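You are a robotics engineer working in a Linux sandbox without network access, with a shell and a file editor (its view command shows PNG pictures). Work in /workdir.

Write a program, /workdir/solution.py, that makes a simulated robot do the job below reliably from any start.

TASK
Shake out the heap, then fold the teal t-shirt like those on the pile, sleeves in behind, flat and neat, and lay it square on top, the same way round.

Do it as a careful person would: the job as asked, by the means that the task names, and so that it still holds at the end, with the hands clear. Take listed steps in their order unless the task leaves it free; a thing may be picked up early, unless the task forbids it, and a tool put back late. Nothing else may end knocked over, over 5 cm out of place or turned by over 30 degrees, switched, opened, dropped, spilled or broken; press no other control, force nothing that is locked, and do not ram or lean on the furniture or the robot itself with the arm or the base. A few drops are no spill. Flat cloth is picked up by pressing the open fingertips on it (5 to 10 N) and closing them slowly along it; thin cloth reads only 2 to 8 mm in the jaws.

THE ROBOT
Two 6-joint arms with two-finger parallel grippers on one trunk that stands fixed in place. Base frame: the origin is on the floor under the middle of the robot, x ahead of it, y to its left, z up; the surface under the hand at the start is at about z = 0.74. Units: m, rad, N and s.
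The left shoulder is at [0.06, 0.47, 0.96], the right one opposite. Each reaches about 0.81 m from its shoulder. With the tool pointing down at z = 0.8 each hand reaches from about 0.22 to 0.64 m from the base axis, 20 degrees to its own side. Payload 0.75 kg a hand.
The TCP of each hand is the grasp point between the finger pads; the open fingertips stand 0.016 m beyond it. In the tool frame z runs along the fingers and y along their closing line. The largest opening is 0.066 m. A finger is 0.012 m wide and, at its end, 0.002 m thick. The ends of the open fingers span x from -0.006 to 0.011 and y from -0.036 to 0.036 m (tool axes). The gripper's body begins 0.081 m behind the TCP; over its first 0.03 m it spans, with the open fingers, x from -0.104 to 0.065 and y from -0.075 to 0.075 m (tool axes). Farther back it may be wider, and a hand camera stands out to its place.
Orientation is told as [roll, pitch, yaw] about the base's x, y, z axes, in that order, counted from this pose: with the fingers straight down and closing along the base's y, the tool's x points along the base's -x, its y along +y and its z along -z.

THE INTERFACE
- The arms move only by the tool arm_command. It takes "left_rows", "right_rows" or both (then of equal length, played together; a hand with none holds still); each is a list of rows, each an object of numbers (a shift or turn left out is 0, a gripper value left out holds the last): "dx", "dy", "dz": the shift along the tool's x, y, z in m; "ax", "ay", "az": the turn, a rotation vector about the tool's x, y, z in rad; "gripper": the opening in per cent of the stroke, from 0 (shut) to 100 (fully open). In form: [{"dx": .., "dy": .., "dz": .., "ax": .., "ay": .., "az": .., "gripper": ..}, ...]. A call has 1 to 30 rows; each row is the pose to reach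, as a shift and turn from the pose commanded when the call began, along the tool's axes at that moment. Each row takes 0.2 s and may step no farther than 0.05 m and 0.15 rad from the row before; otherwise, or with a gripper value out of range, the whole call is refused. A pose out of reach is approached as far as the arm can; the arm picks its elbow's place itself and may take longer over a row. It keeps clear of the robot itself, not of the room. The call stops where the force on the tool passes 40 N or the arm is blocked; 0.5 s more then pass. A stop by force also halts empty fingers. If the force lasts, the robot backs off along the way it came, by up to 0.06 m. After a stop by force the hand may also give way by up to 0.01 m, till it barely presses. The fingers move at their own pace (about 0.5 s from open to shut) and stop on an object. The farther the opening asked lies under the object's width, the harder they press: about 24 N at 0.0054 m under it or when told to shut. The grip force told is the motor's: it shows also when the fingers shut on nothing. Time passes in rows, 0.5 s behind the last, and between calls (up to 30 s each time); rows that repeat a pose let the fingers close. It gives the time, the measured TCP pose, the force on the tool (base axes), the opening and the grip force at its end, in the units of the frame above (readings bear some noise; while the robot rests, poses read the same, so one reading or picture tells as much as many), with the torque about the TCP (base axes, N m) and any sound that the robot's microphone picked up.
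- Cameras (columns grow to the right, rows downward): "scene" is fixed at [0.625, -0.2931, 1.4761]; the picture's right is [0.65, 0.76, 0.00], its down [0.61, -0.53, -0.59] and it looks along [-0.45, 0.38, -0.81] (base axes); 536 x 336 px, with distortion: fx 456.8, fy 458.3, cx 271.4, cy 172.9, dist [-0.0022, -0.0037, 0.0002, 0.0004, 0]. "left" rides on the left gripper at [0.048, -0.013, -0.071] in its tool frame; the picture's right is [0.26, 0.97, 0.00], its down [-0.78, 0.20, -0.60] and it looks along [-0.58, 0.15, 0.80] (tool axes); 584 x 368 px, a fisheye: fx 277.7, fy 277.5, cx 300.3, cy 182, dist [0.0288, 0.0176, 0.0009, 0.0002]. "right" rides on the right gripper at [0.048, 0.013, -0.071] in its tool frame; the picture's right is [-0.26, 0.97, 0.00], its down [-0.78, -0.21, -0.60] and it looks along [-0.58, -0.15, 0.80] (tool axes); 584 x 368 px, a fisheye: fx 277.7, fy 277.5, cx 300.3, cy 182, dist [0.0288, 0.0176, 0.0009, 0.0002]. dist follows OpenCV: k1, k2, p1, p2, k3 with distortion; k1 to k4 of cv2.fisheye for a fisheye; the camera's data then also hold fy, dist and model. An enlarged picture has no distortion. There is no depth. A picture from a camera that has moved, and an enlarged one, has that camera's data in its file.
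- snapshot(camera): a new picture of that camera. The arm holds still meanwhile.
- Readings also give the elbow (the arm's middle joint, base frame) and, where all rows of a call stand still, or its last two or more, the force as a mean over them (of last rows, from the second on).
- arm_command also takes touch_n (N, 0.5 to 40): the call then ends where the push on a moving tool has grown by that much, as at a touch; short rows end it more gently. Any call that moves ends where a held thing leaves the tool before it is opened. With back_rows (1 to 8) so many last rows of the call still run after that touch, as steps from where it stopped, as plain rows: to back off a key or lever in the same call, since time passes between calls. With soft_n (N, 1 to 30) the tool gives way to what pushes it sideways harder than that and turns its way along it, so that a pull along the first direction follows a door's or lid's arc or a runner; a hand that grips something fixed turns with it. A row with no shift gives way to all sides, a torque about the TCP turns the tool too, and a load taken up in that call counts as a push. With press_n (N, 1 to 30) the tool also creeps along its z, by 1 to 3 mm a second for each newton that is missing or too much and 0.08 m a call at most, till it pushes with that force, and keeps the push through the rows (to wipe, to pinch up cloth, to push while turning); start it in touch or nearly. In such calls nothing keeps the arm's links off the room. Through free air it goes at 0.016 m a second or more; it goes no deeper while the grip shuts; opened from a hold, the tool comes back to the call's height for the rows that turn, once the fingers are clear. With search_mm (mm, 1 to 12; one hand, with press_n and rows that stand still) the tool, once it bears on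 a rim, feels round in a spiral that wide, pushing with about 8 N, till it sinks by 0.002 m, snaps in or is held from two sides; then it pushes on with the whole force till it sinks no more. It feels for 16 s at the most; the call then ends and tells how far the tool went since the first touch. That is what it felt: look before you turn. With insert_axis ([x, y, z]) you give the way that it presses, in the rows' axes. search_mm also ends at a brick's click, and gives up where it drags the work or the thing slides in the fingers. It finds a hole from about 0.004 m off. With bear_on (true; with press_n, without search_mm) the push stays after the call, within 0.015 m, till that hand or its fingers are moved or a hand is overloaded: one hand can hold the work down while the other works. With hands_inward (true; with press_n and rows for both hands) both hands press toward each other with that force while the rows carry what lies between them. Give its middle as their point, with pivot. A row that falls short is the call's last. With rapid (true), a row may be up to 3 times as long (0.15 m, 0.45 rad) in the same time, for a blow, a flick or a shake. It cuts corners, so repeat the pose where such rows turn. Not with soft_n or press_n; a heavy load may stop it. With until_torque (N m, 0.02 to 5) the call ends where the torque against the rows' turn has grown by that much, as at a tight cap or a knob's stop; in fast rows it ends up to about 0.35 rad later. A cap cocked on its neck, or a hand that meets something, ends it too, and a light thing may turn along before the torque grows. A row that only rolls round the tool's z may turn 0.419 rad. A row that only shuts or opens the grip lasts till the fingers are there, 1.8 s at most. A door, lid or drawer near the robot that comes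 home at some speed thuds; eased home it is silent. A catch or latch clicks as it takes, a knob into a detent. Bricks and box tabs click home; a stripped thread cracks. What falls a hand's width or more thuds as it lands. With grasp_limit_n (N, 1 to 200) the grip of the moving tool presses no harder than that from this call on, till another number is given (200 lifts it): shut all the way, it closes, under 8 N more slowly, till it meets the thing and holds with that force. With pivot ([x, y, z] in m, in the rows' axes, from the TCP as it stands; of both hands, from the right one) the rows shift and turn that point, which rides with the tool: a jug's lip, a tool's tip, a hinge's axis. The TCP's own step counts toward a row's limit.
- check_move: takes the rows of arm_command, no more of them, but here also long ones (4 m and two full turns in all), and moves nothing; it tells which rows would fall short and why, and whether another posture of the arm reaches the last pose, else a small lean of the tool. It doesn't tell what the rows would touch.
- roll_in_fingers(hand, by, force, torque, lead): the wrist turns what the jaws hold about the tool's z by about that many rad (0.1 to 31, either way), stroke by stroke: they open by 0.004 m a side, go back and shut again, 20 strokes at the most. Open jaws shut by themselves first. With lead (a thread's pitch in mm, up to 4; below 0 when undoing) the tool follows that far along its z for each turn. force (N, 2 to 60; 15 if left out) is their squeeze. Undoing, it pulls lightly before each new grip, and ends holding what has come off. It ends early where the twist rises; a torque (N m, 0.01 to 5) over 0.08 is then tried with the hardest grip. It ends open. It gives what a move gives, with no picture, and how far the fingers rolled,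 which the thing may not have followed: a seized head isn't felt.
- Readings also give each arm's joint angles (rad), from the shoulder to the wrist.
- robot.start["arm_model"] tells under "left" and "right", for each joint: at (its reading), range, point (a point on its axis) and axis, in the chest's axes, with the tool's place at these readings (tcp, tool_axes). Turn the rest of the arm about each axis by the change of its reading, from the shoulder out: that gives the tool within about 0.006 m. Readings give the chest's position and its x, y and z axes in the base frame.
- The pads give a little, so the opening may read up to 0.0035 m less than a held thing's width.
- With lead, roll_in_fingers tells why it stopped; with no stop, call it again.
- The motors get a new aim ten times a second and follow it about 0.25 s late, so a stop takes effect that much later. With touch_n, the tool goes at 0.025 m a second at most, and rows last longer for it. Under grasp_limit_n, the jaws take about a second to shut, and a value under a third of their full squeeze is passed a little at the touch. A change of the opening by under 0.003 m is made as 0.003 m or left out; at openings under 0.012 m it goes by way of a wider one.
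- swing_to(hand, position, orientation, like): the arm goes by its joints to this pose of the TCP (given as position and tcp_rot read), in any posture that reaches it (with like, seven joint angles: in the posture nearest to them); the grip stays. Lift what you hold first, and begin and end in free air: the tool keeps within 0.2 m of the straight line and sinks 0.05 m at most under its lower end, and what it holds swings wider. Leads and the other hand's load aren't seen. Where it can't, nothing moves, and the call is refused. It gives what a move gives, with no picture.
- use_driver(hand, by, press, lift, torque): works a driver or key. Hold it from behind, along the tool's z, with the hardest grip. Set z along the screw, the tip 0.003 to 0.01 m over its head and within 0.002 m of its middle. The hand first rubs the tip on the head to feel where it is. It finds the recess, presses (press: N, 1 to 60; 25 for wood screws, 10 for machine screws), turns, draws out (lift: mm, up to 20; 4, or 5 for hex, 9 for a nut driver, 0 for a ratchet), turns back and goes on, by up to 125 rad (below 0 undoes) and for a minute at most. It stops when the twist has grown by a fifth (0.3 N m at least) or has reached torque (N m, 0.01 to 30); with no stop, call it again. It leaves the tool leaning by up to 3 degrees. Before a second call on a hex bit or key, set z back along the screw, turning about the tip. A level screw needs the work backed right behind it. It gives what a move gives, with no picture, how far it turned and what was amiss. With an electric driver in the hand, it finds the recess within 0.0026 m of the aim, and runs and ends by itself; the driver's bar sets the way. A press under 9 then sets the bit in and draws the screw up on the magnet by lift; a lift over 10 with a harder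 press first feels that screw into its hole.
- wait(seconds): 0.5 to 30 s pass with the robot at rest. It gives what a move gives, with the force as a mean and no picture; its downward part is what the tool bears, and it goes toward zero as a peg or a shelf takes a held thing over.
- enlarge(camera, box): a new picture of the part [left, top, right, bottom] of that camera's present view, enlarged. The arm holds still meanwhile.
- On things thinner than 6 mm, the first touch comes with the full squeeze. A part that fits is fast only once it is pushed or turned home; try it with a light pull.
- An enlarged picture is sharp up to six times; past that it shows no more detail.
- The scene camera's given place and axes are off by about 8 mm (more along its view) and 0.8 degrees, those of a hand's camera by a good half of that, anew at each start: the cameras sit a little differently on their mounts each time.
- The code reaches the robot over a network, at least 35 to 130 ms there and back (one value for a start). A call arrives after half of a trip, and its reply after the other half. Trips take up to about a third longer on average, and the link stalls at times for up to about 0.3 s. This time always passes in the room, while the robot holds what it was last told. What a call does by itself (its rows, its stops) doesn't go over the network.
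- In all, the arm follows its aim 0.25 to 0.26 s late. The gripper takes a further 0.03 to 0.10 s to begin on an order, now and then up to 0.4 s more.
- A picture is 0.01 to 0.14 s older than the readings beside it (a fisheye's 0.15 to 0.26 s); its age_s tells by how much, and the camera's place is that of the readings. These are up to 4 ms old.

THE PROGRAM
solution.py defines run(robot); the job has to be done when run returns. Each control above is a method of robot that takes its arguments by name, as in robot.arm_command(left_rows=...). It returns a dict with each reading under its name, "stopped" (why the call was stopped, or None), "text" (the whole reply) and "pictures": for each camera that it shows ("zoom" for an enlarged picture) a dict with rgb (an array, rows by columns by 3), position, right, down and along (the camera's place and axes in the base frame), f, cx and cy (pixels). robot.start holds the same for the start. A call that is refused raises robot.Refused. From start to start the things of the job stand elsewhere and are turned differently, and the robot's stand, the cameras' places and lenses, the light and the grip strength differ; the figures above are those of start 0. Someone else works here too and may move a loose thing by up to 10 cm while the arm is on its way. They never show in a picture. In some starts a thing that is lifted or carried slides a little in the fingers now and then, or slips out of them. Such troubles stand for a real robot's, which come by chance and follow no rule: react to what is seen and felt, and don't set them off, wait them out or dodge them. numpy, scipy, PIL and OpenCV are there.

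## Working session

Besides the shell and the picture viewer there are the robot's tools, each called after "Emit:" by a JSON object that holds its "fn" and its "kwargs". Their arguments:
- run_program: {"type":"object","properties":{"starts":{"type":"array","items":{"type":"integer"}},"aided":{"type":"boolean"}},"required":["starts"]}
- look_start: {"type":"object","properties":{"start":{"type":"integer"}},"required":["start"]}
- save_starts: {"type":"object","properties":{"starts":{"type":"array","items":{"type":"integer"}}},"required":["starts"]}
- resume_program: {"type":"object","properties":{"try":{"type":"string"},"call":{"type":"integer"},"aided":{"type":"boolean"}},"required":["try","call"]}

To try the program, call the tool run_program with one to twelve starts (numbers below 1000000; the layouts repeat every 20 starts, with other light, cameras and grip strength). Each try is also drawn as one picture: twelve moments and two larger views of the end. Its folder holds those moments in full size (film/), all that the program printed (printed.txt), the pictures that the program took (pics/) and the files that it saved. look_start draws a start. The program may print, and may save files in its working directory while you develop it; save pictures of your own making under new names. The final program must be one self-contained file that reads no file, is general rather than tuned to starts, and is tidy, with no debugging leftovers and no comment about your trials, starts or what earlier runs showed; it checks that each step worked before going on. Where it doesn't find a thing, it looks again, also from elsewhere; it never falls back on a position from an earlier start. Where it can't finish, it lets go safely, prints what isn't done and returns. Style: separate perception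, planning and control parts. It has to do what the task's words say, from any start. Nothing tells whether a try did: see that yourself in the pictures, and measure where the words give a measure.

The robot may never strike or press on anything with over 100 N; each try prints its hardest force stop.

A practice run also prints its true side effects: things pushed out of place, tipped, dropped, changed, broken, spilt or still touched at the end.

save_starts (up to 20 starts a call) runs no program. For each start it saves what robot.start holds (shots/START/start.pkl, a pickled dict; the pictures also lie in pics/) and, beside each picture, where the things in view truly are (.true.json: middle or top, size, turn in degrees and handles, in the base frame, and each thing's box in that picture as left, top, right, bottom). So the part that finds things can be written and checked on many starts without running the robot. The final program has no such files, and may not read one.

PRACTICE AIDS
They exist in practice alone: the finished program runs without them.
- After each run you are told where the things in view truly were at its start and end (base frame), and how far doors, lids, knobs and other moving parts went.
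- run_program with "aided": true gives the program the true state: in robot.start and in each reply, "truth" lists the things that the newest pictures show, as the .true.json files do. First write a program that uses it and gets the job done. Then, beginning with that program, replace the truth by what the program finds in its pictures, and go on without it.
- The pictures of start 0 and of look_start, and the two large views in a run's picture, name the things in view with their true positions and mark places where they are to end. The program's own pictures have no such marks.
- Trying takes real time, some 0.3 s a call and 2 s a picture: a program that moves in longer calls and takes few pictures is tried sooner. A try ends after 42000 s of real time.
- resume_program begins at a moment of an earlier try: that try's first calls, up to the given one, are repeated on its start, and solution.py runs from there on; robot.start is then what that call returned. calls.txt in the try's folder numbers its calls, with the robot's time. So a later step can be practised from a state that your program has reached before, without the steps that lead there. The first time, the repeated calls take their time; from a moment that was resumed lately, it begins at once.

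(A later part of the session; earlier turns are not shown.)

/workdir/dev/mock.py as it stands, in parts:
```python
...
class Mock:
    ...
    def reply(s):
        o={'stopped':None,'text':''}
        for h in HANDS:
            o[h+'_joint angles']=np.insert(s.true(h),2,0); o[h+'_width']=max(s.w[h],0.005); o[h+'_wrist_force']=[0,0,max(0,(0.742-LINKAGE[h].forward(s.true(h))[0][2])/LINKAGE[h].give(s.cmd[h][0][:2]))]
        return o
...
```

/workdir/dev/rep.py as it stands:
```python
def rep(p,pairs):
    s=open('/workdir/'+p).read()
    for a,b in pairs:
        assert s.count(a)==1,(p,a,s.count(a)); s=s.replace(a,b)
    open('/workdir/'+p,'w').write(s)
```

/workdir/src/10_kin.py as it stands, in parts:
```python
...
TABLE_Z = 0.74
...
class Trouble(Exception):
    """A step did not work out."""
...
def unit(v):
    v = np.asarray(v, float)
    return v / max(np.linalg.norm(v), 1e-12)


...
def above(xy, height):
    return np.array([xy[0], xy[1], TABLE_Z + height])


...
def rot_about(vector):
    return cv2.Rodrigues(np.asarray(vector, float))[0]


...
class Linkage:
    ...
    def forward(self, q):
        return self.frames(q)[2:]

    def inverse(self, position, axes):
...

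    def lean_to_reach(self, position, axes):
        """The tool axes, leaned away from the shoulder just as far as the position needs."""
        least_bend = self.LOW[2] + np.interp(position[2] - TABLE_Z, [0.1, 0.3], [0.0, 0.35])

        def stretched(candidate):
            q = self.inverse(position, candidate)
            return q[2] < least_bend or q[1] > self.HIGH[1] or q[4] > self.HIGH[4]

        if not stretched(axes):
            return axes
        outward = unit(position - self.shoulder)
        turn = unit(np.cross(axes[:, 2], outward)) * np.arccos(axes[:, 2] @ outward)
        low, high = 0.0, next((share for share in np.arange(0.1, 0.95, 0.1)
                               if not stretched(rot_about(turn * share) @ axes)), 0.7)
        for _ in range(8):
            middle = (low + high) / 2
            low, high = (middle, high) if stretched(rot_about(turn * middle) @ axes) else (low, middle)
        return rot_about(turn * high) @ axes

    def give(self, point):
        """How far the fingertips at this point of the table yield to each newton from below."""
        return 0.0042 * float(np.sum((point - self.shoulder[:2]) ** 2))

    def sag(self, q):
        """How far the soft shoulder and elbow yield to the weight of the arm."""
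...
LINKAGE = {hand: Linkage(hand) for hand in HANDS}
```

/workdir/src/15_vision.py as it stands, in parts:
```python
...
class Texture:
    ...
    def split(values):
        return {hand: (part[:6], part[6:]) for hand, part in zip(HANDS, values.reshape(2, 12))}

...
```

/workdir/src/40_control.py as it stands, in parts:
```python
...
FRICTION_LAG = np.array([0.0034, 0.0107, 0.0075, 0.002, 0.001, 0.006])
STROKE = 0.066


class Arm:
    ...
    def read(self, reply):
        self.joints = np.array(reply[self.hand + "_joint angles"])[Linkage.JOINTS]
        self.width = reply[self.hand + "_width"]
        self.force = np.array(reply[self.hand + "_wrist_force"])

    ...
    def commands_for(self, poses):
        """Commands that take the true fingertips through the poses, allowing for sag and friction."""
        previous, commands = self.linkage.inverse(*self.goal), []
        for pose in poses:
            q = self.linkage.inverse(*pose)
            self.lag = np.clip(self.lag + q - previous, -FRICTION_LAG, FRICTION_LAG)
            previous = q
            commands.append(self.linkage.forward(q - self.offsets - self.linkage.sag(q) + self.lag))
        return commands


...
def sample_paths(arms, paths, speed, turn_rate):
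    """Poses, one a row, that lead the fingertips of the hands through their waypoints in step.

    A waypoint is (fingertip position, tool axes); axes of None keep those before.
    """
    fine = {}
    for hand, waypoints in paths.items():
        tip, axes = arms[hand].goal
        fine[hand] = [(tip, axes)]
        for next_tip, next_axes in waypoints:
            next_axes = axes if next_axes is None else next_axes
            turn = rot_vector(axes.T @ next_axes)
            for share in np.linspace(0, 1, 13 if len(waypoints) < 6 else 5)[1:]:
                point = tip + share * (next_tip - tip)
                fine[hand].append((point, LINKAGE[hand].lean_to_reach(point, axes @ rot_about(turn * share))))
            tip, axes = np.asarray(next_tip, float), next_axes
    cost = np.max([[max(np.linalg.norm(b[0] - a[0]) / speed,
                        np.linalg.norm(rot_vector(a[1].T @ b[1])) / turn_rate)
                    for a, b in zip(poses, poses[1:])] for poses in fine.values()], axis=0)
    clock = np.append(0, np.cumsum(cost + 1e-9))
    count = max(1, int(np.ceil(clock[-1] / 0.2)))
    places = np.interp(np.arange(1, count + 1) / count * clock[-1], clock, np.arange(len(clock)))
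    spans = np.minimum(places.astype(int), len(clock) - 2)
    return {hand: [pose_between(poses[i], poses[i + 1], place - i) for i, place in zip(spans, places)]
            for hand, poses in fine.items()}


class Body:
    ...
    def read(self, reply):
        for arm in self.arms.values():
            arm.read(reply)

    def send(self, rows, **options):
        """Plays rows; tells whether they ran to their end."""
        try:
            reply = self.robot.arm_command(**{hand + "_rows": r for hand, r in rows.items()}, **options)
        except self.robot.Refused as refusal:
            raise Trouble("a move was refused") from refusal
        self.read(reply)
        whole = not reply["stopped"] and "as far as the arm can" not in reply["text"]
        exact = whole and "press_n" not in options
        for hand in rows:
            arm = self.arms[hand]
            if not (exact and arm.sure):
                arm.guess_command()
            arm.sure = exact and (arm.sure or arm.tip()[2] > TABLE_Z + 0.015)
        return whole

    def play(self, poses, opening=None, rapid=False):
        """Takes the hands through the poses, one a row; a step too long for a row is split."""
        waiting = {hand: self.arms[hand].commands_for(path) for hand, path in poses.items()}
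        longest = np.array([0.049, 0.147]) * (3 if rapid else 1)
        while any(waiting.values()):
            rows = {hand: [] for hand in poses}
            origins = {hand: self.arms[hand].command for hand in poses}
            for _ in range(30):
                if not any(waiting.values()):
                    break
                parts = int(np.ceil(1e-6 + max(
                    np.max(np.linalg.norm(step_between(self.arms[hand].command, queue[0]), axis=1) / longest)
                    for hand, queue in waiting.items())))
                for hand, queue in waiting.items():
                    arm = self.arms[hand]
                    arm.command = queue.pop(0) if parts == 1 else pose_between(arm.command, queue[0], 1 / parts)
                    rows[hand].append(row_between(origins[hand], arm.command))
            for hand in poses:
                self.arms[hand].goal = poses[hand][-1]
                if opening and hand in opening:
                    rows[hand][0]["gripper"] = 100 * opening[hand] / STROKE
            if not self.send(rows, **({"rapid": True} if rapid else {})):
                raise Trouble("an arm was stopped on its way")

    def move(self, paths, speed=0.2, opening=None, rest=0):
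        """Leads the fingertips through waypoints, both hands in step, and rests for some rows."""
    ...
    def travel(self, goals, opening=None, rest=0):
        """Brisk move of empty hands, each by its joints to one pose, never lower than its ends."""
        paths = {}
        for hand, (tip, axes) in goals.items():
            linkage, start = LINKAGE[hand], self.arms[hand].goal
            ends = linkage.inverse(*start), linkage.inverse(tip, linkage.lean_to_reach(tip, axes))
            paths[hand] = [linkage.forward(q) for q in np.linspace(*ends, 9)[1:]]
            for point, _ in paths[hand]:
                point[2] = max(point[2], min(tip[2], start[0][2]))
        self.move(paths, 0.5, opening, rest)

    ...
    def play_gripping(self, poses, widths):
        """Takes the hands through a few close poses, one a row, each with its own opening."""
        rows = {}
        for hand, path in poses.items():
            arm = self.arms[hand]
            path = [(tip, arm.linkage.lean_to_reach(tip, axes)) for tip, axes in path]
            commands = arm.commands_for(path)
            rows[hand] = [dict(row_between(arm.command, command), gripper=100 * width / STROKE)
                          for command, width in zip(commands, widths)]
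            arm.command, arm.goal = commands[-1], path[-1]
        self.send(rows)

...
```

```bash
cd /workdir && cat dev/harness.py dev/hook.py; echo ------; cat dev/need.py; echo -----; cat dev/mock.py; echo ----; cat dev/rep.py; echo ----; cat dev/att.py
```

```text
# ---- development harness ----
import os, pickle, time, json, traceback
np.set_printoptions(precision=3, suppress=True, linewidth=200)
class Rec:
    def __init__(s, robot, n0=0):
        s._r=robot; s.start=robot.start; s.Refused=robot.Refused; s.n=n0; s.f=open('log.txt','w'); s.clock=0; s.t0=time.time(); s.truth=robot.start.get('truth'); s.pf=open('log.pkl','wb'); s.things={}
    def __getattr__(s,name):
        def f(**k):
            t=time.time(); o=getattr(s._r,name)(**k); s.n+=1; s.clock=o.get('clock',s.clock)
            if o.get('truth'):
                s.truth=o['truth']; s.things.update({x['name']+(str(x['centre'][2]>0.76) if x['name'].startswith('folded') else ''):x for x in s.truth if 'shirt' in x['name']})
            hs=[h for h in HANDS if h+'_rows' in k]
            line=f"{s.n} {name} t={s.clock} real={time.time()-t:.0f} "+' '.join(f"{a}={v}" for a,v in k.items() if 'rows' not in a)+(f" STOP={o['stopped']}" if o.get('stopped') else '')
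            for h in hs: line+=f" | {h[0]} n={len(k[h+'_rows'])} {o[h+'_position']} F={o[h+'_wrist_force']} w={o[h+'_width']}"
            extra=[l for l in o['text'].split('\n') if not l.startswith(('clock','left_','right_','chest','left joints','right joints','taken'))]
            s.f.write(line+' '+' ; '.join(extra)+'\n'); s.f.flush()
            pickle.dump((s.n,name,k,{a:v for a,v in o.items() if a not in('pictures','text')}),s.pf); s.pf.flush()
            return o
        return f
    def note(s,*a): s.f.write('  # '+' '.join(str(x) for x in a)+'\n'); s.f.flush()
    def shirt(s):
        return s.things.get('teal t-shirt')
def checkpoint(obj,body):
    r=body.robot; body.robot=None
    pickle.dump({'arms':{h:{k:v for k,v in a.__dict__.items() if k!='linkage'} for h,a in body.arms.items()},'obj':obj,'tip':True},open(f'state_{r.n}.pkl','wb')); body.robot=r; r.note('checkpoint',r.n)
def restore(robot,run,n):
    d=pickle.load(open(f'/workdir/runs/{run}/state_{n}.pkl','rb')); body=Body.__new__(Body); body.robot=Rec(robot,n); body.arms={h:Arm(h) for h in HANDS}
    for h in HANDS: body.arms[h].__dict__.update(d['arms'][h])
    if not d.get('tip'):
        for a in body.arms.values(): a.command,a.goal=[(p+TIP*R[:,2],R) for p,R in (a.command,a.goal)]
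    return body,d['obj']
DG=Grid((0.14,0.94),(-0.68,0.52),0.002)
def mosaic(views,grid=DG,height=0.004):
    acc=0;w=0
    for v in views:
        c,d=v.plan(grid,height); d=(d/300)**4; acc=acc+c*d[...,None]; w=w+d
    return (acc/np.maximum(w,1e-9)[...,None]).astype(np.uint8)
def draw(rgb,grid=DG,pts=(),lines=(),text=''):
    im=np.ascontiguousarray(rgb[...,::-1])
    for x in np.arange(-1,1.2,0.1):
        r,c=np.round(grid.cells([x,x])).astype(int)
        if 0<=r<im.shape[0]: im[r,::8]=255; cv2.putText(im,'%.1f'%x,(0,r),0,0.35,(0,255,255))
        if 0<=c<im.shape[1]: im[::8,c]=255; cv2.putText(im,'%.1f'%x,(c,10),0,0.35,(0,255,255))
    for L,col in lines: cv2.polylines(im,[np.round(grid.cells(np.array(L)[:,:2])[:,::-1]).astype(np.int32)],True,col,1)
    for p,col in pts: cv2.circle(im,tuple(int(v) for v in grid.cells(np.array(p[:2]))[::-1]),4,col,1 if col!=(0,0,255) else 2)
    cv2.putText(im,text,(25,im.shape[0]-8),0,0.5,(255,255,255)); return im
def truth_pts(r):
    t=r.shirt()
    return [] if not t else [(p,c) for p,c in zip(t['own_corners']+[t['neck']],[(0,255,0),(0,255,0),(255,0,255),(255,0,255),(0,255,255)])]
def save_views(r,views,tag,**k):
    pickle.dump(([v.__dict__ for v in views],r.truth),open(f'views_{r.n:03d}_{tag}.pkl','wb'))
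    cv2.imwrite(f'top_{r.n:03d}_{tag}.jpg',draw(mosaic(views),pts=truth_pts(r)+k.get('pts',[]),lines=k.get('lines',()),text=f'{r.n} {tag}'))
def load_views(path):
    D=pickle.load(open(path,'rb')); return mk_views(D[0]),D[1]
def mk_views(L):
    out=[]
    for d in L: v=View.__new__(View); v.__dict__.update(d); out.append(v)
    return out
def load_look(path):
    L,t,x=pickle.load(open(path,'rb')); V=mk_views(L); p=Block.__new__(Block); p.__dict__.update(x['pile']); lo,hi=x['outline'].min(0)-0.025,x['outline'].max(0)+0.025
    c=find_cloth(V,Grid((lo[0],hi[0]),(lo[1],hi[1]),0.001),x['height'],None if x['on_pile'] else p); x['wide']=mk_views(x['wide'])
    return V,c,p,next((a for a in t if a['name']=='teal t-shirt'),None),x
def enhance(rgb,s=12,k=5):
    g=np.log(rgb[...,1].astype(np.float32)+rgb[...,2]+8); m=is_teal(rgb).astype(np.float32)
    mean=cv2.GaussianBlur(g*m,(0,0),s)/(cv2.GaussianBlur(m,(0,0),s)+1e-3)
    e=np.clip(128+255*k*(g-mean)*0.5,0,255).astype(np.uint8)
    return np.where(m[...,None]>0,e[...,None],rgb)


# ---- development hooks ----
import resource
JOB=[None]
def _wrap(cls,name,before=None,after=None):
    f=getattr(cls,name)
    def g(self,*a,**k):
        def safe(h,*x):
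            try: h and h(self,*x,**k)
            except OutOfTime: raise
            except Exception: R().note('HOOKFAIL',traceback.format_exc())
        safe(before,*a); o=f(self,*a,**k); safe(after,o,*a)
        return o
    setattr(cls,name,g)
def R(): return JOB[0].body.robot
def r3(x): return np.round(np.array(x,float),3).tolist()
def save_state():
    j=JOB[0]; r=j.body.robot
    pickle.dump({'arms':{h:{k:v for k,v in a.__dict__.items() if k!='linkage'} for h,a in j.body.arms.items()},'clear':j.eyes.clear,'pile':j.eyes.pile and j.eyes.pile.__dict__,
        'job':{k:(v.__dict__ if k in('last','home') and v else v) for k,v in j.__dict__.items() if k not in('body','eyes','hands')},'keep':{k:v for k,v in KEEP.items() if k!='F'}},open(f'state_{r.n}.pkl','wb'))
KEEP={}
def load_job(robot,run,n):
    d=pickle.load(open(f'/workdir/runs/{run}/state_{n}.pkl','rb')); j=Job.__new__(Job); b=j.body=Body.__new__(Body); b.robot=Rec(robot,n); b.arms={h:Arm(h) for h in HANDS}
    for h in HANDS: b.arms[h].__dict__.update(d['arms'][h])
    j.eyes,j.hands=Eyes(b),Hands(b); j.eyes.clear=d['clear']; j.eyes.pile=Block.__new__(Block); j.eyes.pile.__dict__.update(d['pile']); j.__dict__.update(d['job']); KEEP.update(d['keep']); JOB[0]=j
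    if j.__dict__.get('last'): l=Lay.__new__(Lay); l.__dict__.update(j.last); j.last=l
    if j.__dict__.get('home'): l=Block.__new__(Block); l.__dict__.update(j.home); j.home=l
    return j
def _closeup(self,o,views,outline,height,pile=None):
    r=R(); V,c=o; t=r.shirt() or {}; p=self.pile
    pickle.dump(([v.__dict__ for v in V],list(r.things.values()),dict(wide=[v.__dict__ for v in views],outline=outline,height=height,pile=p.__dict__,on_pile=pile is None)),open(f'views_{r.n:03d}.pkl','wb'))
    r.note('LOOK',r.n,'area',c and round(c.area,4),'pile',r3([*p.origin,np.degrees(p.angle),p.length,p.width,p.height]),'truth',[t.get(k) for k in('lies_open','top_z','neck')],[(x['centre'][:2],x['yaw']) for k,x in r.things.items() if k.startswith('folded')],'rss',resource.getrusage(0).ru_maxrss//1024)
    save_state()
_wrap(Eyes,'close_up',after=_closeup)
_wrap(Eyes,'calibrate',after=lambda s,o:R().note('CAL',o,[r3(a.offsets) for a in s.body.arms.values()]))
_wrap(Shirt,'__init__',after=lambda s,o,*a:JOB[0] and R().note('SHIRT flat',s.lies_flat,'hem',s.shows_hem,'yoke',s.shows_yoke,'up',s.face_up,'smooth',s.is_smooth(),'sleeves',r3([s.sleeve_out(k) for k in SIDES]),'score',round(s.yoke.score,2),r3(list(s.yoke.terms.values())),r3(s.yoke.origin),'met',r3(list(s.flat.met.values())),round(s.flat.seams,2),round(s.flat.hem_width,3),r3([*s.flat.origin,s.flat.angle]),'hemc',s.hem_corners and r3(s.hem_corners)))
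_wrap(Strip,'__init__',after=lambda s,o,*a:JOB[0] and R().note('STRIP',{k:r3(list(v.values())) for k,v in s.edges.items()},r3(list(s.widths.values())),round(s.length,3)))
_wrap(Hands,'take',before=lambda s,l,m:R().note('LAY',l.hold,{h:r3(p) for h,p in l.points.items()},r3([l.first_angle,l.angle,l.lead,*l.centre]),r3([g[0] for g in l.grips.values()])))
_wrap(Hands,'lay_out',after=lambda s,o,l:R().note('span',round(l.span,3)))
_wrap(Hands,'take_tip',before=lambda s,p,m:R().note('HANG',r3(p)))
_wrap(Hands,'lead',before=lambda s,L,m:R().note('STROKE',*[(l.hand,r3(l.start),r3(l.end),max(h for _,h in l.waypoints)) for l in L]))
_wrap(Packet,'__init__',after=lambda s,o,*a:JOB[0] and R().note('PACKET',r3([*s.origin,np.degrees(s.angle),s.length,s.width]),'fill',r3(s.fill),'out',r3(s.sticks_out),'print',r3(s.print_offset),'collar',r3([s.collar,s.collar_offset]),'crease',round(1e4*s.creases,1),'share',r3(s.print_share),'wmax',r3(np.ptp(s.local(s.cloth.outline)[:,1])),'overhang',r3(s.overhang(JOB[0].eyes.pile))))
_wrap(Hands,'halve',before=lambda s,l,m:R().note('HALVE',{h:r3(v) for h,v in l.held.items()},r3(l.shift)))
_wrap(Hands,'clamp',before=lambda s,c:R().note('CLAMP',r3([*c.toward.values(),c.hang]),[r3(c.held[h]) for h in HANDS],c.in_reach()))
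_wrap(Hands,'push',before=lambda s,p:R().note('PUSH',p.hand,r3(p.axes[:,2]),r3(p.start),r3(p.end),r3(p.shift)))
_wrap(Hands,'pinch',after=lambda s,o,g,*a:R().note('pinched',[(r3(s.body.arms[h].tip()),r3(s.body.arms[h].force),s.body.arms[h].width) for h in g]))
_wrap(Hands,'let_go',before=lambda s:R().note('TROUBLE',traceback.format_exc().strip().split('\n')[-1]))
_wrap(Job,'__init__',after=lambda s,o,r:JOB.__setitem__(0,s))
_wrap(Hands,'clamp',after=lambda s,o,c:R().note('clamped',o,[a.width for a in s.body.arms.values()]))
_wrap(Job,'fold_sides',before=lambda s,sh:KEEP.update(flat=(sh.flat.origin,sh.flat.angle)))
_wrap(Packet,'faults',after=lambda s,o,*a,**k:R().note('FAULTS',o))
_wrap(Job,'attempt',before=lambda s,*a:R().note('ATTEMPT',a))
_wrap(Hands,'take_off',before=lambda s,*a:R().note('TAKEOFF'))
_calibrate=calibrate
def calibrate(v):
    o=_calibrate(v); R().note('agreeing',round(o[1],3)); return o
class OutOfTime(Exception): pass
LIMIT=[55*60]
def _limit(s,*a):
    if time.time()-R().t0>LIMIT[0]: raise OutOfTime()
_wrap(Job,'open_further',before=_limit)
def vary(n): pass
_run=run
def run(robot):
    r=Rec(robot); vary(int(os.getcwd().split('start')[-1].split('_')[0]))
    try: _run(r)
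    except OutOfTime: r.note('OUT OF TIME')
    except Exception: r.note('CRASH',traceback.format_exc()); raise SystemExit('crash: '+traceback.format_exc().strip().split('\n')[-1])
    r.note('END',r.clock,list(r.things.values()))
------
exec(open('/workdir/dev/mock.py').read().split('if __name__')[0])
for i,pile in enumerate(PILES):
    site=choose_site(pile); site=Frame(site.world([-0.02,0]),site.angle); t0=time.time()
    pk=Block(site.world([-0.26,0]),site.angle+np.pi,0.215,0.2); pk.cloth=poly_cloth(pk.corners()); P=[]; m=pile
    try:
        while p:=plan_push(pk,m): P.append(p); m=p.moved
    except Trouble: print(i,'none'); continue
    B=[]; b=m
    while p:=plan_push_back(b,pile.origin): B.append(p); b=p.moved
    c=Carry(pk,m); tip,ax=c.jaws('left',0,0,0.008)
    print(i,pile.origin,round(np.degrees(pile.angle)),pile.local(m.origin),len(P),len(B),b.origin-pile.origin,'zone',round(m.clearance(tip[:2]+0.11*-unit(ax[:2,2])),3),round(time.time()-t0,1))
    trial('carry',lambda H:(H.clamp(c),H.carry(c)))
    trial('pat',lambda H:H.pat(plan_pats(m)))
    for p in P+B: trial('push',lambda H:H.push(p))
    q=pile.placed(pile.origin); q.height=0.058
    trial('off',lambda H:H.take_off(q))
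-----
exec(open('/workdir/dev/ld.py').read())
PILES=[]
for s in range(20):
    for cam in ('scene','left'):
        P=[x for x in json.load(open(glob.glob(f'/workdir/shots/{s}/pics/*{cam}*.true.json')[0]))['things'] if x['name'].startswith('folded')]
        if P: break
    p=max(P,key=lambda x:x['centre'][2]); a=np.radians(p['yaw']+90); PILES.append(Block(np.array(p['centre'][:2])-0.004*direction(a),a,0.213,0.176,0.036))
class Mock:
    Refused=RuntimeError
    def __init__(s):
        s.cmd={h:LINKAGE[h].forward(Eyes.OVERLOOK[h]) for h in HANDS}; s.w={h:0.066 for h in HANDS}; s.bad=[]; s.t=0; s.start=s.reply(); s.tag=''
    def true(s,h):
        q=LINKAGE[h].inverse(*s.cmd[h]); return q+LINKAGE[h].sag(q)
    def reply(s):
        o={'stopped':None,'text':''}
        for h in HANDS:
            o[h+'_joint angles']=np.insert(s.true(h),2,0); o[h+'_width']=max(s.w[h],0.005); o[h+'_wrist_force']=[0,0,max(0,(0.742-LINKAGE[h].forward(s.true(h))[0][2])/LINKAGE[h].give(s.cmd[h][0][:2]))]
        return o
    def arm_command(s,**k):
        H=[h for h in HANDS if h+'_rows' in k]; o=dict(s.cmd); n=len(k[H[0]+'_rows']); s.t+=0.2*n+0.6
        for i in range(2 if 'touch_n' in k else n):
            for h in H:
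                r=k[h+'_rows'][i]; p,R=o[h]; R2=R@rot_about([r.get(a,0.) for a in('ax','ay','az')]); q0=s.true(h)
                s.cmd[h]=(p-TIP*R[:,2]+R@[r.get(a,0.) for a in('dx','dy','dz')]+TIP*R2[:,2],R2)
                if 'gripper' in r: s.w[h]=r['gripper']*STROKE/100
                q=LINKAGE[h].inverse(*s.cmd[h]); miss=np.linalg.norm(LINKAGE[h].forward(q)[0]-s.cmd[h][0])
                if miss>0.002 or np.any(q<Linkage.LOW-[0.2,0,0.3,0.1,0.1,0.1]) or np.any(q>Linkage.HIGH+0.06): s.bad.append((s.tag,h,'reach',s.cmd[h][0].round(3),q.round(2),round(miss,3)))
                if np.abs(s.true(h)-q0).max()>(0.9 if k.get('rapid') else 0.5): s.bad.append((s.tag,h,'jump',s.cmd[h][0].round(3),(s.true(h)-q0).round(2)))
            F={h:LINKAGE[h].frames(s.true(h)) for h in HANDS}
            S={h:np.vstack([np.linspace(F[h][0],F[h][1],8),np.linspace(F[h][1],F[h][2]-0.1*F[h][3][:,2],4)]) for h in HANDS}
            d=np.linalg.norm(S['left'][:,None]-S['right'][None],axis=-1).min()
            if d<0.15: s.bad.append((s.tag,'both','near',round(d,3)))
        return s.reply()
def poly_cloth(P,step=0.002):
    g=Grid((P[:,0].min()-0.03,P[:,0].max()+0.03),(P[:,1].min()-0.03,P[:,1].max()+0.03),step); m=g.fill(P); return Cloth(g,m,m)
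def sym(P): P=np.array(P); return np.vstack([P,P[::-1]*[1,-1]])
FLAT=sym(list(NECKLINE)+[[-0.046,0.132],[-0.075,0.18],[-0.185,0.195],[-0.185,0.155],[-0.43,0.14]])
STRIP=sym(list(NECKLINE)+[[-0.03,0.09],[-0.22,0.098],[-0.43,0.085]])
class S: pass
def fake_shirt(frame,up,hem=True):
    s=S(); s.cloth=poly_cloth(frame.world(FLAT)); s.face_up=up; s.shows_hem=hem; s.lies_flat=s.shows_yoke=True; s.flat=s.yoke=frame
    frame.hem=[frame.world([-0.414,0.12*k]) for k in SIDES]; frame.shoulders=[frame.world([-0.055,0.118*k]) for k in SIDES]; return s
def trial(tag,f):
    m=Mock(); m.tag=tag; b=Body(m); H=Hands(b); f(H); b.travel({h:LINKAGE[h].forward(Eyes.OVERLOOK[h]) for h in HANDS})
    seen=set()
    for x in m.bad:
        if x[1:3] not in seen: seen.add(x[1:3]); print('   BAD',sum(y[1:3]==x[1:3] for y in m.bad),*x)
    return m.t
FLAT=sym(list(NECKLINE)+[[-0.046,0.132],*CUFF,[-0.181,0.15],[-0.43,0.14]])
TRAILED=sym(list(NECKLINE)+[[-0.03,0.07],[-0.06,0.08],[-0.09,0.135],[-0.17,0.11],[-0.3,0.145],[-0.43,0.14]])
if __name__=='__main__':
  for i,pile in enumerate(PILES):
    t0=time.time(); site=choose_site(pile); sh=fake_shirt(Frame(site.origin-[0.005,0],site.angle),False); T=0; m=sh.cloth.centre
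    for plan in (plan_trail,plan_sleeve,plan_flank):
        for side in SIDES:
            r=plan(sh.cloth,sh.flat,side,pile); T+=trial(plan.__name__,lambda H:H.roll(r,m))
    v=sh.flat.local(r.start)[0]
    T+=trial('pull',lambda H:H.pull([plan_pull(poly_cloth(sh.flat.world(TRAILED)),sh.flat,side,pile) for side in SIDES],m))
    T+=trial('hang',lambda H:(H.take_tip([np.array([0.47,-0.16])],m),H.hang_out()))
    sc=poly_cloth(site.world(STRIP)); st=Strip(sc,site); T+=trial('halve',lambda H:H.halve(Halving(sc,st),m))
    pk=Block(site.world([-0.26,0]),site.angle-np.pi,0.22,0.185); pk.cloth=poly_cloth(pk.corners()); c=Carry(pk,pile); T+=trial('carry',lambda H:(H.clamp(c),H.carry(c)))
    l=plan_lay(sh,pile,None); T+=trial('hem',lambda H:(H.take(l,m),H.lay_out(l)))
    print(i,pile.origin,round(np.degrees(pile.angle)),'site',site.origin,round(np.degrees(wrap(site.angle-np.pi))),'room',round(pile.clearance(sh.cloth.outline).min(),3),'flank',round(v,3),l.hold,'left',round((1-c.share)*np.linalg.norm(pile.origin-pk.origin),3),c.edges['right'],round(c.toward['right'],2),c.last_tilt['right'],c.first_tilt['left'],round(T),round(time.time()-t0,1))
----
def rep(p,pairs):
    s=open('/workdir/'+p).read()
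    for a,b in pairs:
        assert s.count(a)==1,(p,a,s.count(a)); s=s.replace(a,b)
    open('/workdir/'+p,'w').write(s)
----
exec(open('/workdir/dev/ld.py').read())
import re
def attempts(*runs):
    out=[]
    for d in sorted(sum([glob.glob(f'/workdir/runs/{r}_start*') for r in runs],[])):
        s=d.split('start')[-1]; A=[]; looks=[]; H=False
        for l in open(d+'/log.txt'):
            if '# LOOK' in l: look=int(l.split()[2]); looks.append(look)
            if '# STRIP' in l: A.append({'d':d,'strip':look,'name':f'{s}/{len(A)}','stages':looks[-4:],'piles':[]})
            if '# STRIP' in l: H=True
            if '# pinched' in l and H: A[-1]['pinch']=eval(l.split('pinched')[1]); H=False
            if '# ATTEMPT' in l and A: A[-1]['done']=1
            if '# PACKET' in l and A and 'done' not in A[-1]:
                if 'C' in A[-1]: A[-1]['final']=look; A[-1]['piles'].append(look)
                else: A[-1].setdefault('packet',look); A[-1]['last_packet']=look
            if '# FAULTS' in l and A and 'done' not in A[-1]: A[-1].setdefault('swept',look)
            if '# clamped True' in l: A[-1]['C']=1
        out+=A
    return out
def look(a,n): return load_look(f"{a['d']}/views_{(a[n] if isinstance(n,str) else n):03d}.pkl")
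def flat_of(a): return Frame(*pickle.load(open(f"{a['d']}/state_{a['strip']}.pkl",'rb'))['keep']['flat'])
def tile(V,F,h,xr,w,step,text='',k=0,enh=False):
    G=Grid(xr,(-w,w),step); G.xy=F.world(G.xy); im=V[k].plan(G,h)[0]
    im=enhance(im,25,4) if enh else (255*(im/255.)**0.75).astype(np.uint8)
    im=np.ascontiguousarray(im[...,::-1]); cv2.putText(im,text,(2,12),0,0.45,(0,0,255)); return im
def sheet(T,n):
    T=T+[T[0]*0]*(-len(T)%n); cv2.imwrite('/workdir/m.png',np.vstack([np.hstack(T[i:i+n]) for i in range(0,len(T),n)]))
mm=lambda v:' '.join('%4d'%x for x in np.round(1000*np.ravel(v)))
def collar_of(V,c,pk,h):
    collar = resample(np.vstack([on_side(FRONT_COLLAR, -1)[:0:-1], FRONT_COLLAR]), 0.004)
    places = np.mgrid[-0.02:0.021:0.004, -0.04:0.041:0.004].reshape(2, -1).T + [pk.length / 2, 0]
    seams = Stitching(V, c, h - 0.008).along(pk.world(collar + places[:, None])); return places[seams > seams.max() - 0.03].mean(0)
def calls(d):
    out={}; f=open(d+'/log.pkl','rb')
    while True:
        try: x=pickle.load(f); out[x[0]]=x
        except EOFError: return out
def tips(a,n,C):
    S=pickle.load(open(f"{a['d']}/state_{a['strip']}.pkl",'rb'))['arms']
    return {h:LINKAGE[h].forward(np.array(C[n][3][h+'_joint angles'])[Linkage.JOINTS]+S[h]['offsets']) for h in HANDS}
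```

```bash
cd /workdir && grep -h "as far as the arm can" runs/05[5-9]*/log.txt runs/060*/log.txt | sed 's/.*w=[0-9.]* //' | cut -c1-330 | head -12; cat dev/ld.py
```

```text
left hand out of reach, approached as far as the arm can: row 13 (row 13: joint 2 at its end (1 is at the shoulder); short by 0.011 m and 0.017 rad)
right hand out of reach, approached as far as the arm can: row 13 (row 13: joint 2 at its end (1 is at the shoulder); short by 0.013 m and 0.035 rad)
right hand out of reach, approached as far as the arm can: row 12 (row 12: joint 2 at its end (1 is at the shoulder); short by 0.005 m and 0.017 rad)
right hand out of reach, approached as far as the arm can: row 1 (row 1: joint 2 at its end (1 is at the shoulder); short by 0.003 m and 0.052 rad)
right hand out of reach, approached as far as the arm can: row 1 (row 1: joint 2 at its end (1 is at the shoulder); short by 0.012 m and 0.017 rad)
left hand out of reach, approached as far as the arm can: row 10 (row 10: joint 2 at its end (1 is at the shoulder); short by 0.005 m and 0.0 rad)
left hand out of reach, approached as far as the arm can: row 7 (row 7: joint 2 at its end (1 is at the shoulder); short by 0.005 m and 0.0 rad)
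left hand out of reach, approached as far as the arm can: row 2 (row 2: joint 2 at its end (1 is at the shoulder); short by 0.005 m and 0.105 rad)
import sys,glob
src=''.join(open(f).read() for f in sorted(glob.glob('/workdir/src/[0-9]*.py')))+open('/workdir/dev/harness.py').read()
exec(compile(src,'all','exec'))
```

```bash
cd /workdir && grep -n -B12 -A3 "STOP=" runs/060_start94/log.txt | grep -v touch_n | cut -c1-260 | tail -22
```

```text
618-475 arm_command t=676.0 real=1  | l n=4 [0.4001, 0.3681, 0.8982] F=[0.6, -0.1, -1.2] w=0.0655 
619-476 arm_command t=678.8 real=2 rapid=True | l n=11 [0.2834, 0.2049, 1.4135] F=[0.7, 0.3, -1.4] w=0.0655 | r n=11 [0.2617, -0.2157, 1.3824] F=[-0.5, -0.3, -2.7] w=0.0661 
620-477 snapshot t=678.8 real=1 camera=left 
621-478 snapshot t=678.8 real=1 camera=right 
622-479 enlarge t=678.8 real=1 camera=left box=[221, 141, 325, 226] 5.46 times; it has an f, cx and cy of its own
623-480 enlarge t=678.8 real=1 camera=right box=[280, 141, 392, 245] 4.99 times; it has an f, cx and cy of its own
624-  # LOOK 480 area 0.0409 pile [0.41, 0.238, 7.815, 0.212, 0.175, 0.036] truth [0.31, 0.776, [0.644, -0.075, 0.75]] [([0.414, 0.23], -83.0), ([0.426, 0.243], -85.0)] rss 219
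625-  # PACKET [0.536, -0.085, 8.478, 0.225, 0.187] fill 0.971 out 0.006 print 0.007 collar [0.267, 0.009] crease 0.6 share 1.002 wmax 0.195 overhang 0.341
626-  # CLAMP [-1.3, 1.064, 0.157] [[0.044, 0.057], [0.044, -0.057]] True
627-481 arm_command t=682.3 real=2 rapid=True | l n=8 [0.5708, 0.0096, 0.8563] F=[-4.7, 3.5, -0.2] w=0.0553 | r n=8 [0.5757, -0.1914, 0.8439] F=[0.0, 0.7, 0.3] w=0.0549 
628-482 arm_command t=683.6 real=1  | l n=3 [0.5694, 0.0119, 0.7759] F=[-3.6, 1.8, 0.7] w=0.0553 | r n=3 [0.5777, -0.1907, 0.7702] F=[-9.2, -4.9, 11.1] w=0.0546 
629-483 arm_command t=684.4 real=5  | l n=1 [0.5725, 0.0098, 0.7758] F=[-2.7, 3.0, 5.7] w=0.0556 
630:484 arm_command t=685.6 real=7  STOP=stopped in row 2 (left hand): the force on the tool passed its limit at 40 N (the readings are from after the stop); the commanded pose is now the measured one | l n=2 [0.5834, 0.0009, 0.7771] F=[1.5, -1.5, 2.7] w=0.054
631-  # TROUBLE <run_path>.Trouble: an arm was stopped on its way
632-485 arm_command t=686.6 real=9  | l n=1 [0.5814, 0.0029, 0.7728] F=[1.5, -0.4, -1.0] w=0.0395 | r n=1 [0.5865, -0.1769, 0.769] F=[2.5, 1.3, -1.1] w=0.0395 stops so far: 1, the hardest at 40 N
633-486 arm_command t=687.9 real=11  | l n=3 [0.5816, 0.0003, 0.8597] F=[-0.9, -0.1, -0.7] w=0.0399 | r n=3 [0.584, -0.1783, 0.8529] F=[2.6, 0.1, -1.1] w=0.0395 stops so far: 1, the hardest at 40 N
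```

```bash
cd /workdir && cat > /tmp/p1.py <<'EOF'
import sys; sys.path.insert(0,'/workdir/dev')
from rep import rep
s=open('/workdir/src/10_kin.py').read()
a=s.index('    def lean_to_reach('); b=s.index('    def give(')
s=s[:a]+'''    def ease(self, position, axes):
        """The pose drawn in, and its tool leaned away from the shoulder, just as far as the arm needs."""
        height, way = max(position[2] - TABLE_Z, 0.0), position[:2] - self.shoulder[:2]
        beyond = max(np.linalg.norm(way) - np.interp(height, [0.0, 0.065, 0.2], [0.727, 0.768, 0.785]), 0.0)
        position = position - np.append(beyond * unit(way), 0.0)
        tip, least_bend = above(position, height), np.interp(height, [0.1, 0.3], [0.62, 0.85])
        outward = unit(tip - self.shoulder)
        turn = unit(np.cross(axes[:, 2], outward)) * np.arccos(np.clip(axes[:, 2] @ outward, -1, 1))

        def strain(share):
            q = self.inverse(tip, rot_about(turn * share) @ axes)
            return max(least_bend - q[2], q[1] - self.HIGH[1] + 0.015, q[4] - self.HIGH[4])

        if strain(0.0) <= 0:
            return position, axes
        strains = {share: strain(share) for share in np.arange(0.0, 0.95, 0.06)}
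        allowed = max(min(strains.values()) + 0.006, 0.0)
        low, high = 0.0, next(share for share, value in strains.items() if value <= allowed)
        for _ in range(8):
            middle = (low + high) / 2
            low, high = (middle, high) if strain(middle) > allowed else (low, middle)
        return position, rot_about(turn * high) @ axes

'''+s[b:]
open('/workdir/src/10_kin.py','w').write(s)

rep('src/40_control.py',[
('''            commands.append(self.linkage.forward(q - self.offsets - self.linkage.sag(q) + self.lag))
''','''            aim = q - self.offsets - self.linkage.sag(q) + self.lag
            aim[1] = min(aim[1], SHOULDER_END)
            commands.append(self.linkage.forward(aim))
'''),
('''STROKE = 0.066
''','''SHOULDER_END = 1.218  # the upper arm sinks no farther
STROKE = 0.066
'''),
('''                point = tip + share * (next_tip - tip)
                fine[hand].append((point, LINKAGE[hand].lean_to_reach(point, axes @ rot_about(turn * share))))
''','''                fine[hand].append(LINKAGE[hand].ease(tip + share * (next_tip - tip), axes @ rot_about(turn * share)))
'''),
('linkage.inverse(tip, linkage.lean_to_reach(tip, axes))','linkage.inverse(*linkage.ease(tip, axes))'),
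('path = [(tip, arm.linkage.lean_to_reach(tip, axes)) for tip, axes in path]','path = [arm.linkage.ease(*pose) for pose in path]'),
('''        """Plays rows; tells whether they ran to their end."""
''','''        """Plays rows; tells whether they ran to their end. A stop that was not asked for is a trouble."""
'''),
('''            arm.sure = exact and (arm.sure or arm.tip()[2] > TABLE_Z + 0.015)
        return whole

    def play(self, poses, opening=None, rapid=False):
        """Takes the hands through the poses, one a row; a step too long for a row is split."""
''','''            arm.sure = whole and (arm.sure or arm.tip()[2] > TABLE_Z + 0.015)
        if reply["stopped"] and "touch_n" not in options:
            raise Trouble("an arm was stopped on its way")
        return whole

    def play(self, poses, opening=None, rapid=False):
        """Takes the hands through the poses, one a row, and passes over a few that are just out of reach."""
        for _ in range(4):
            if self.play_rows(poses, opening, rapid):
                return
            gaps = sum(np.linalg.norm([tip - self.arms[hand].tip() for tip, _ in path], axis=1)
                       for hand, path in poses.items())
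            poses = {hand: path[np.argmin(gaps) + 1:] for hand, path in poses.items()}
            if gaps.min() > 0.05:
                break
        raise Trouble("an arm does not reach where it is to go")

    def play_rows(self, poses, opening, rapid):
        """Turns the poses into rows, splitting a step that is too long; tells whether all were reached."""
'''),
('''        exact = whole and "press_n" not in options
''',''),
('if not (exact and arm.sure):','if not (whole and arm.sure):'),
('''            if not self.send(rows, **({"rapid": True} if rapid else {})):
                raise Trouble("an arm was stopped on its way")
''','''            if not self.send(rows, **({"rapid": True} if rapid else {})):
                return False
        return True
'''),
])
EOF
python3 /tmp/p1.py; grep -n "lean_to_reach" src/*.py; grep -h "STOP=" runs/05[5-9]*/log.txt runs/060*/log.txt | sed 's/.*STOP=//' | sed 's/[0-9.]\+/N/g' | cut -c1-110 | sort | uniq -c | sort -rn | head
```

```text
src/30_plan.py:423:        poses = [(tip, linkage.lean_to_reach(tip, axes)) for tip, axes in self.descent()["right"][::2]]
src/45_hands.py:145:            poses[hand] = [(tip - UP * drop, LINKAGE[hand].lean_to_reach(tip - UP * drop, axes))
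     49 stopped in row N (right hand): the force on the tool changed by as much as was asked; the commanded pose now l
     13 stopped in row N (left hand): the force on the tool changed by as much as was asked; the commanded pose now li
      7 stopped in row N (left hand): the held thing left the tool; the commanded pose is now the measured one | l n=N
      2 stopped in row N (right hand): the held thing left the tool; the commanded pose is now the measured one | l n=
      2 stopped in row N (left hand): the force on the tool passed its limit at N N (the readings are from after the s
      1 stopped in row N (right hand): the held thing left the tool; the commanded pose is now the measured one | r n=
      1 stopped in row N (right hand): the force on the tool passed its limit at N N (the readings are from after the 
```

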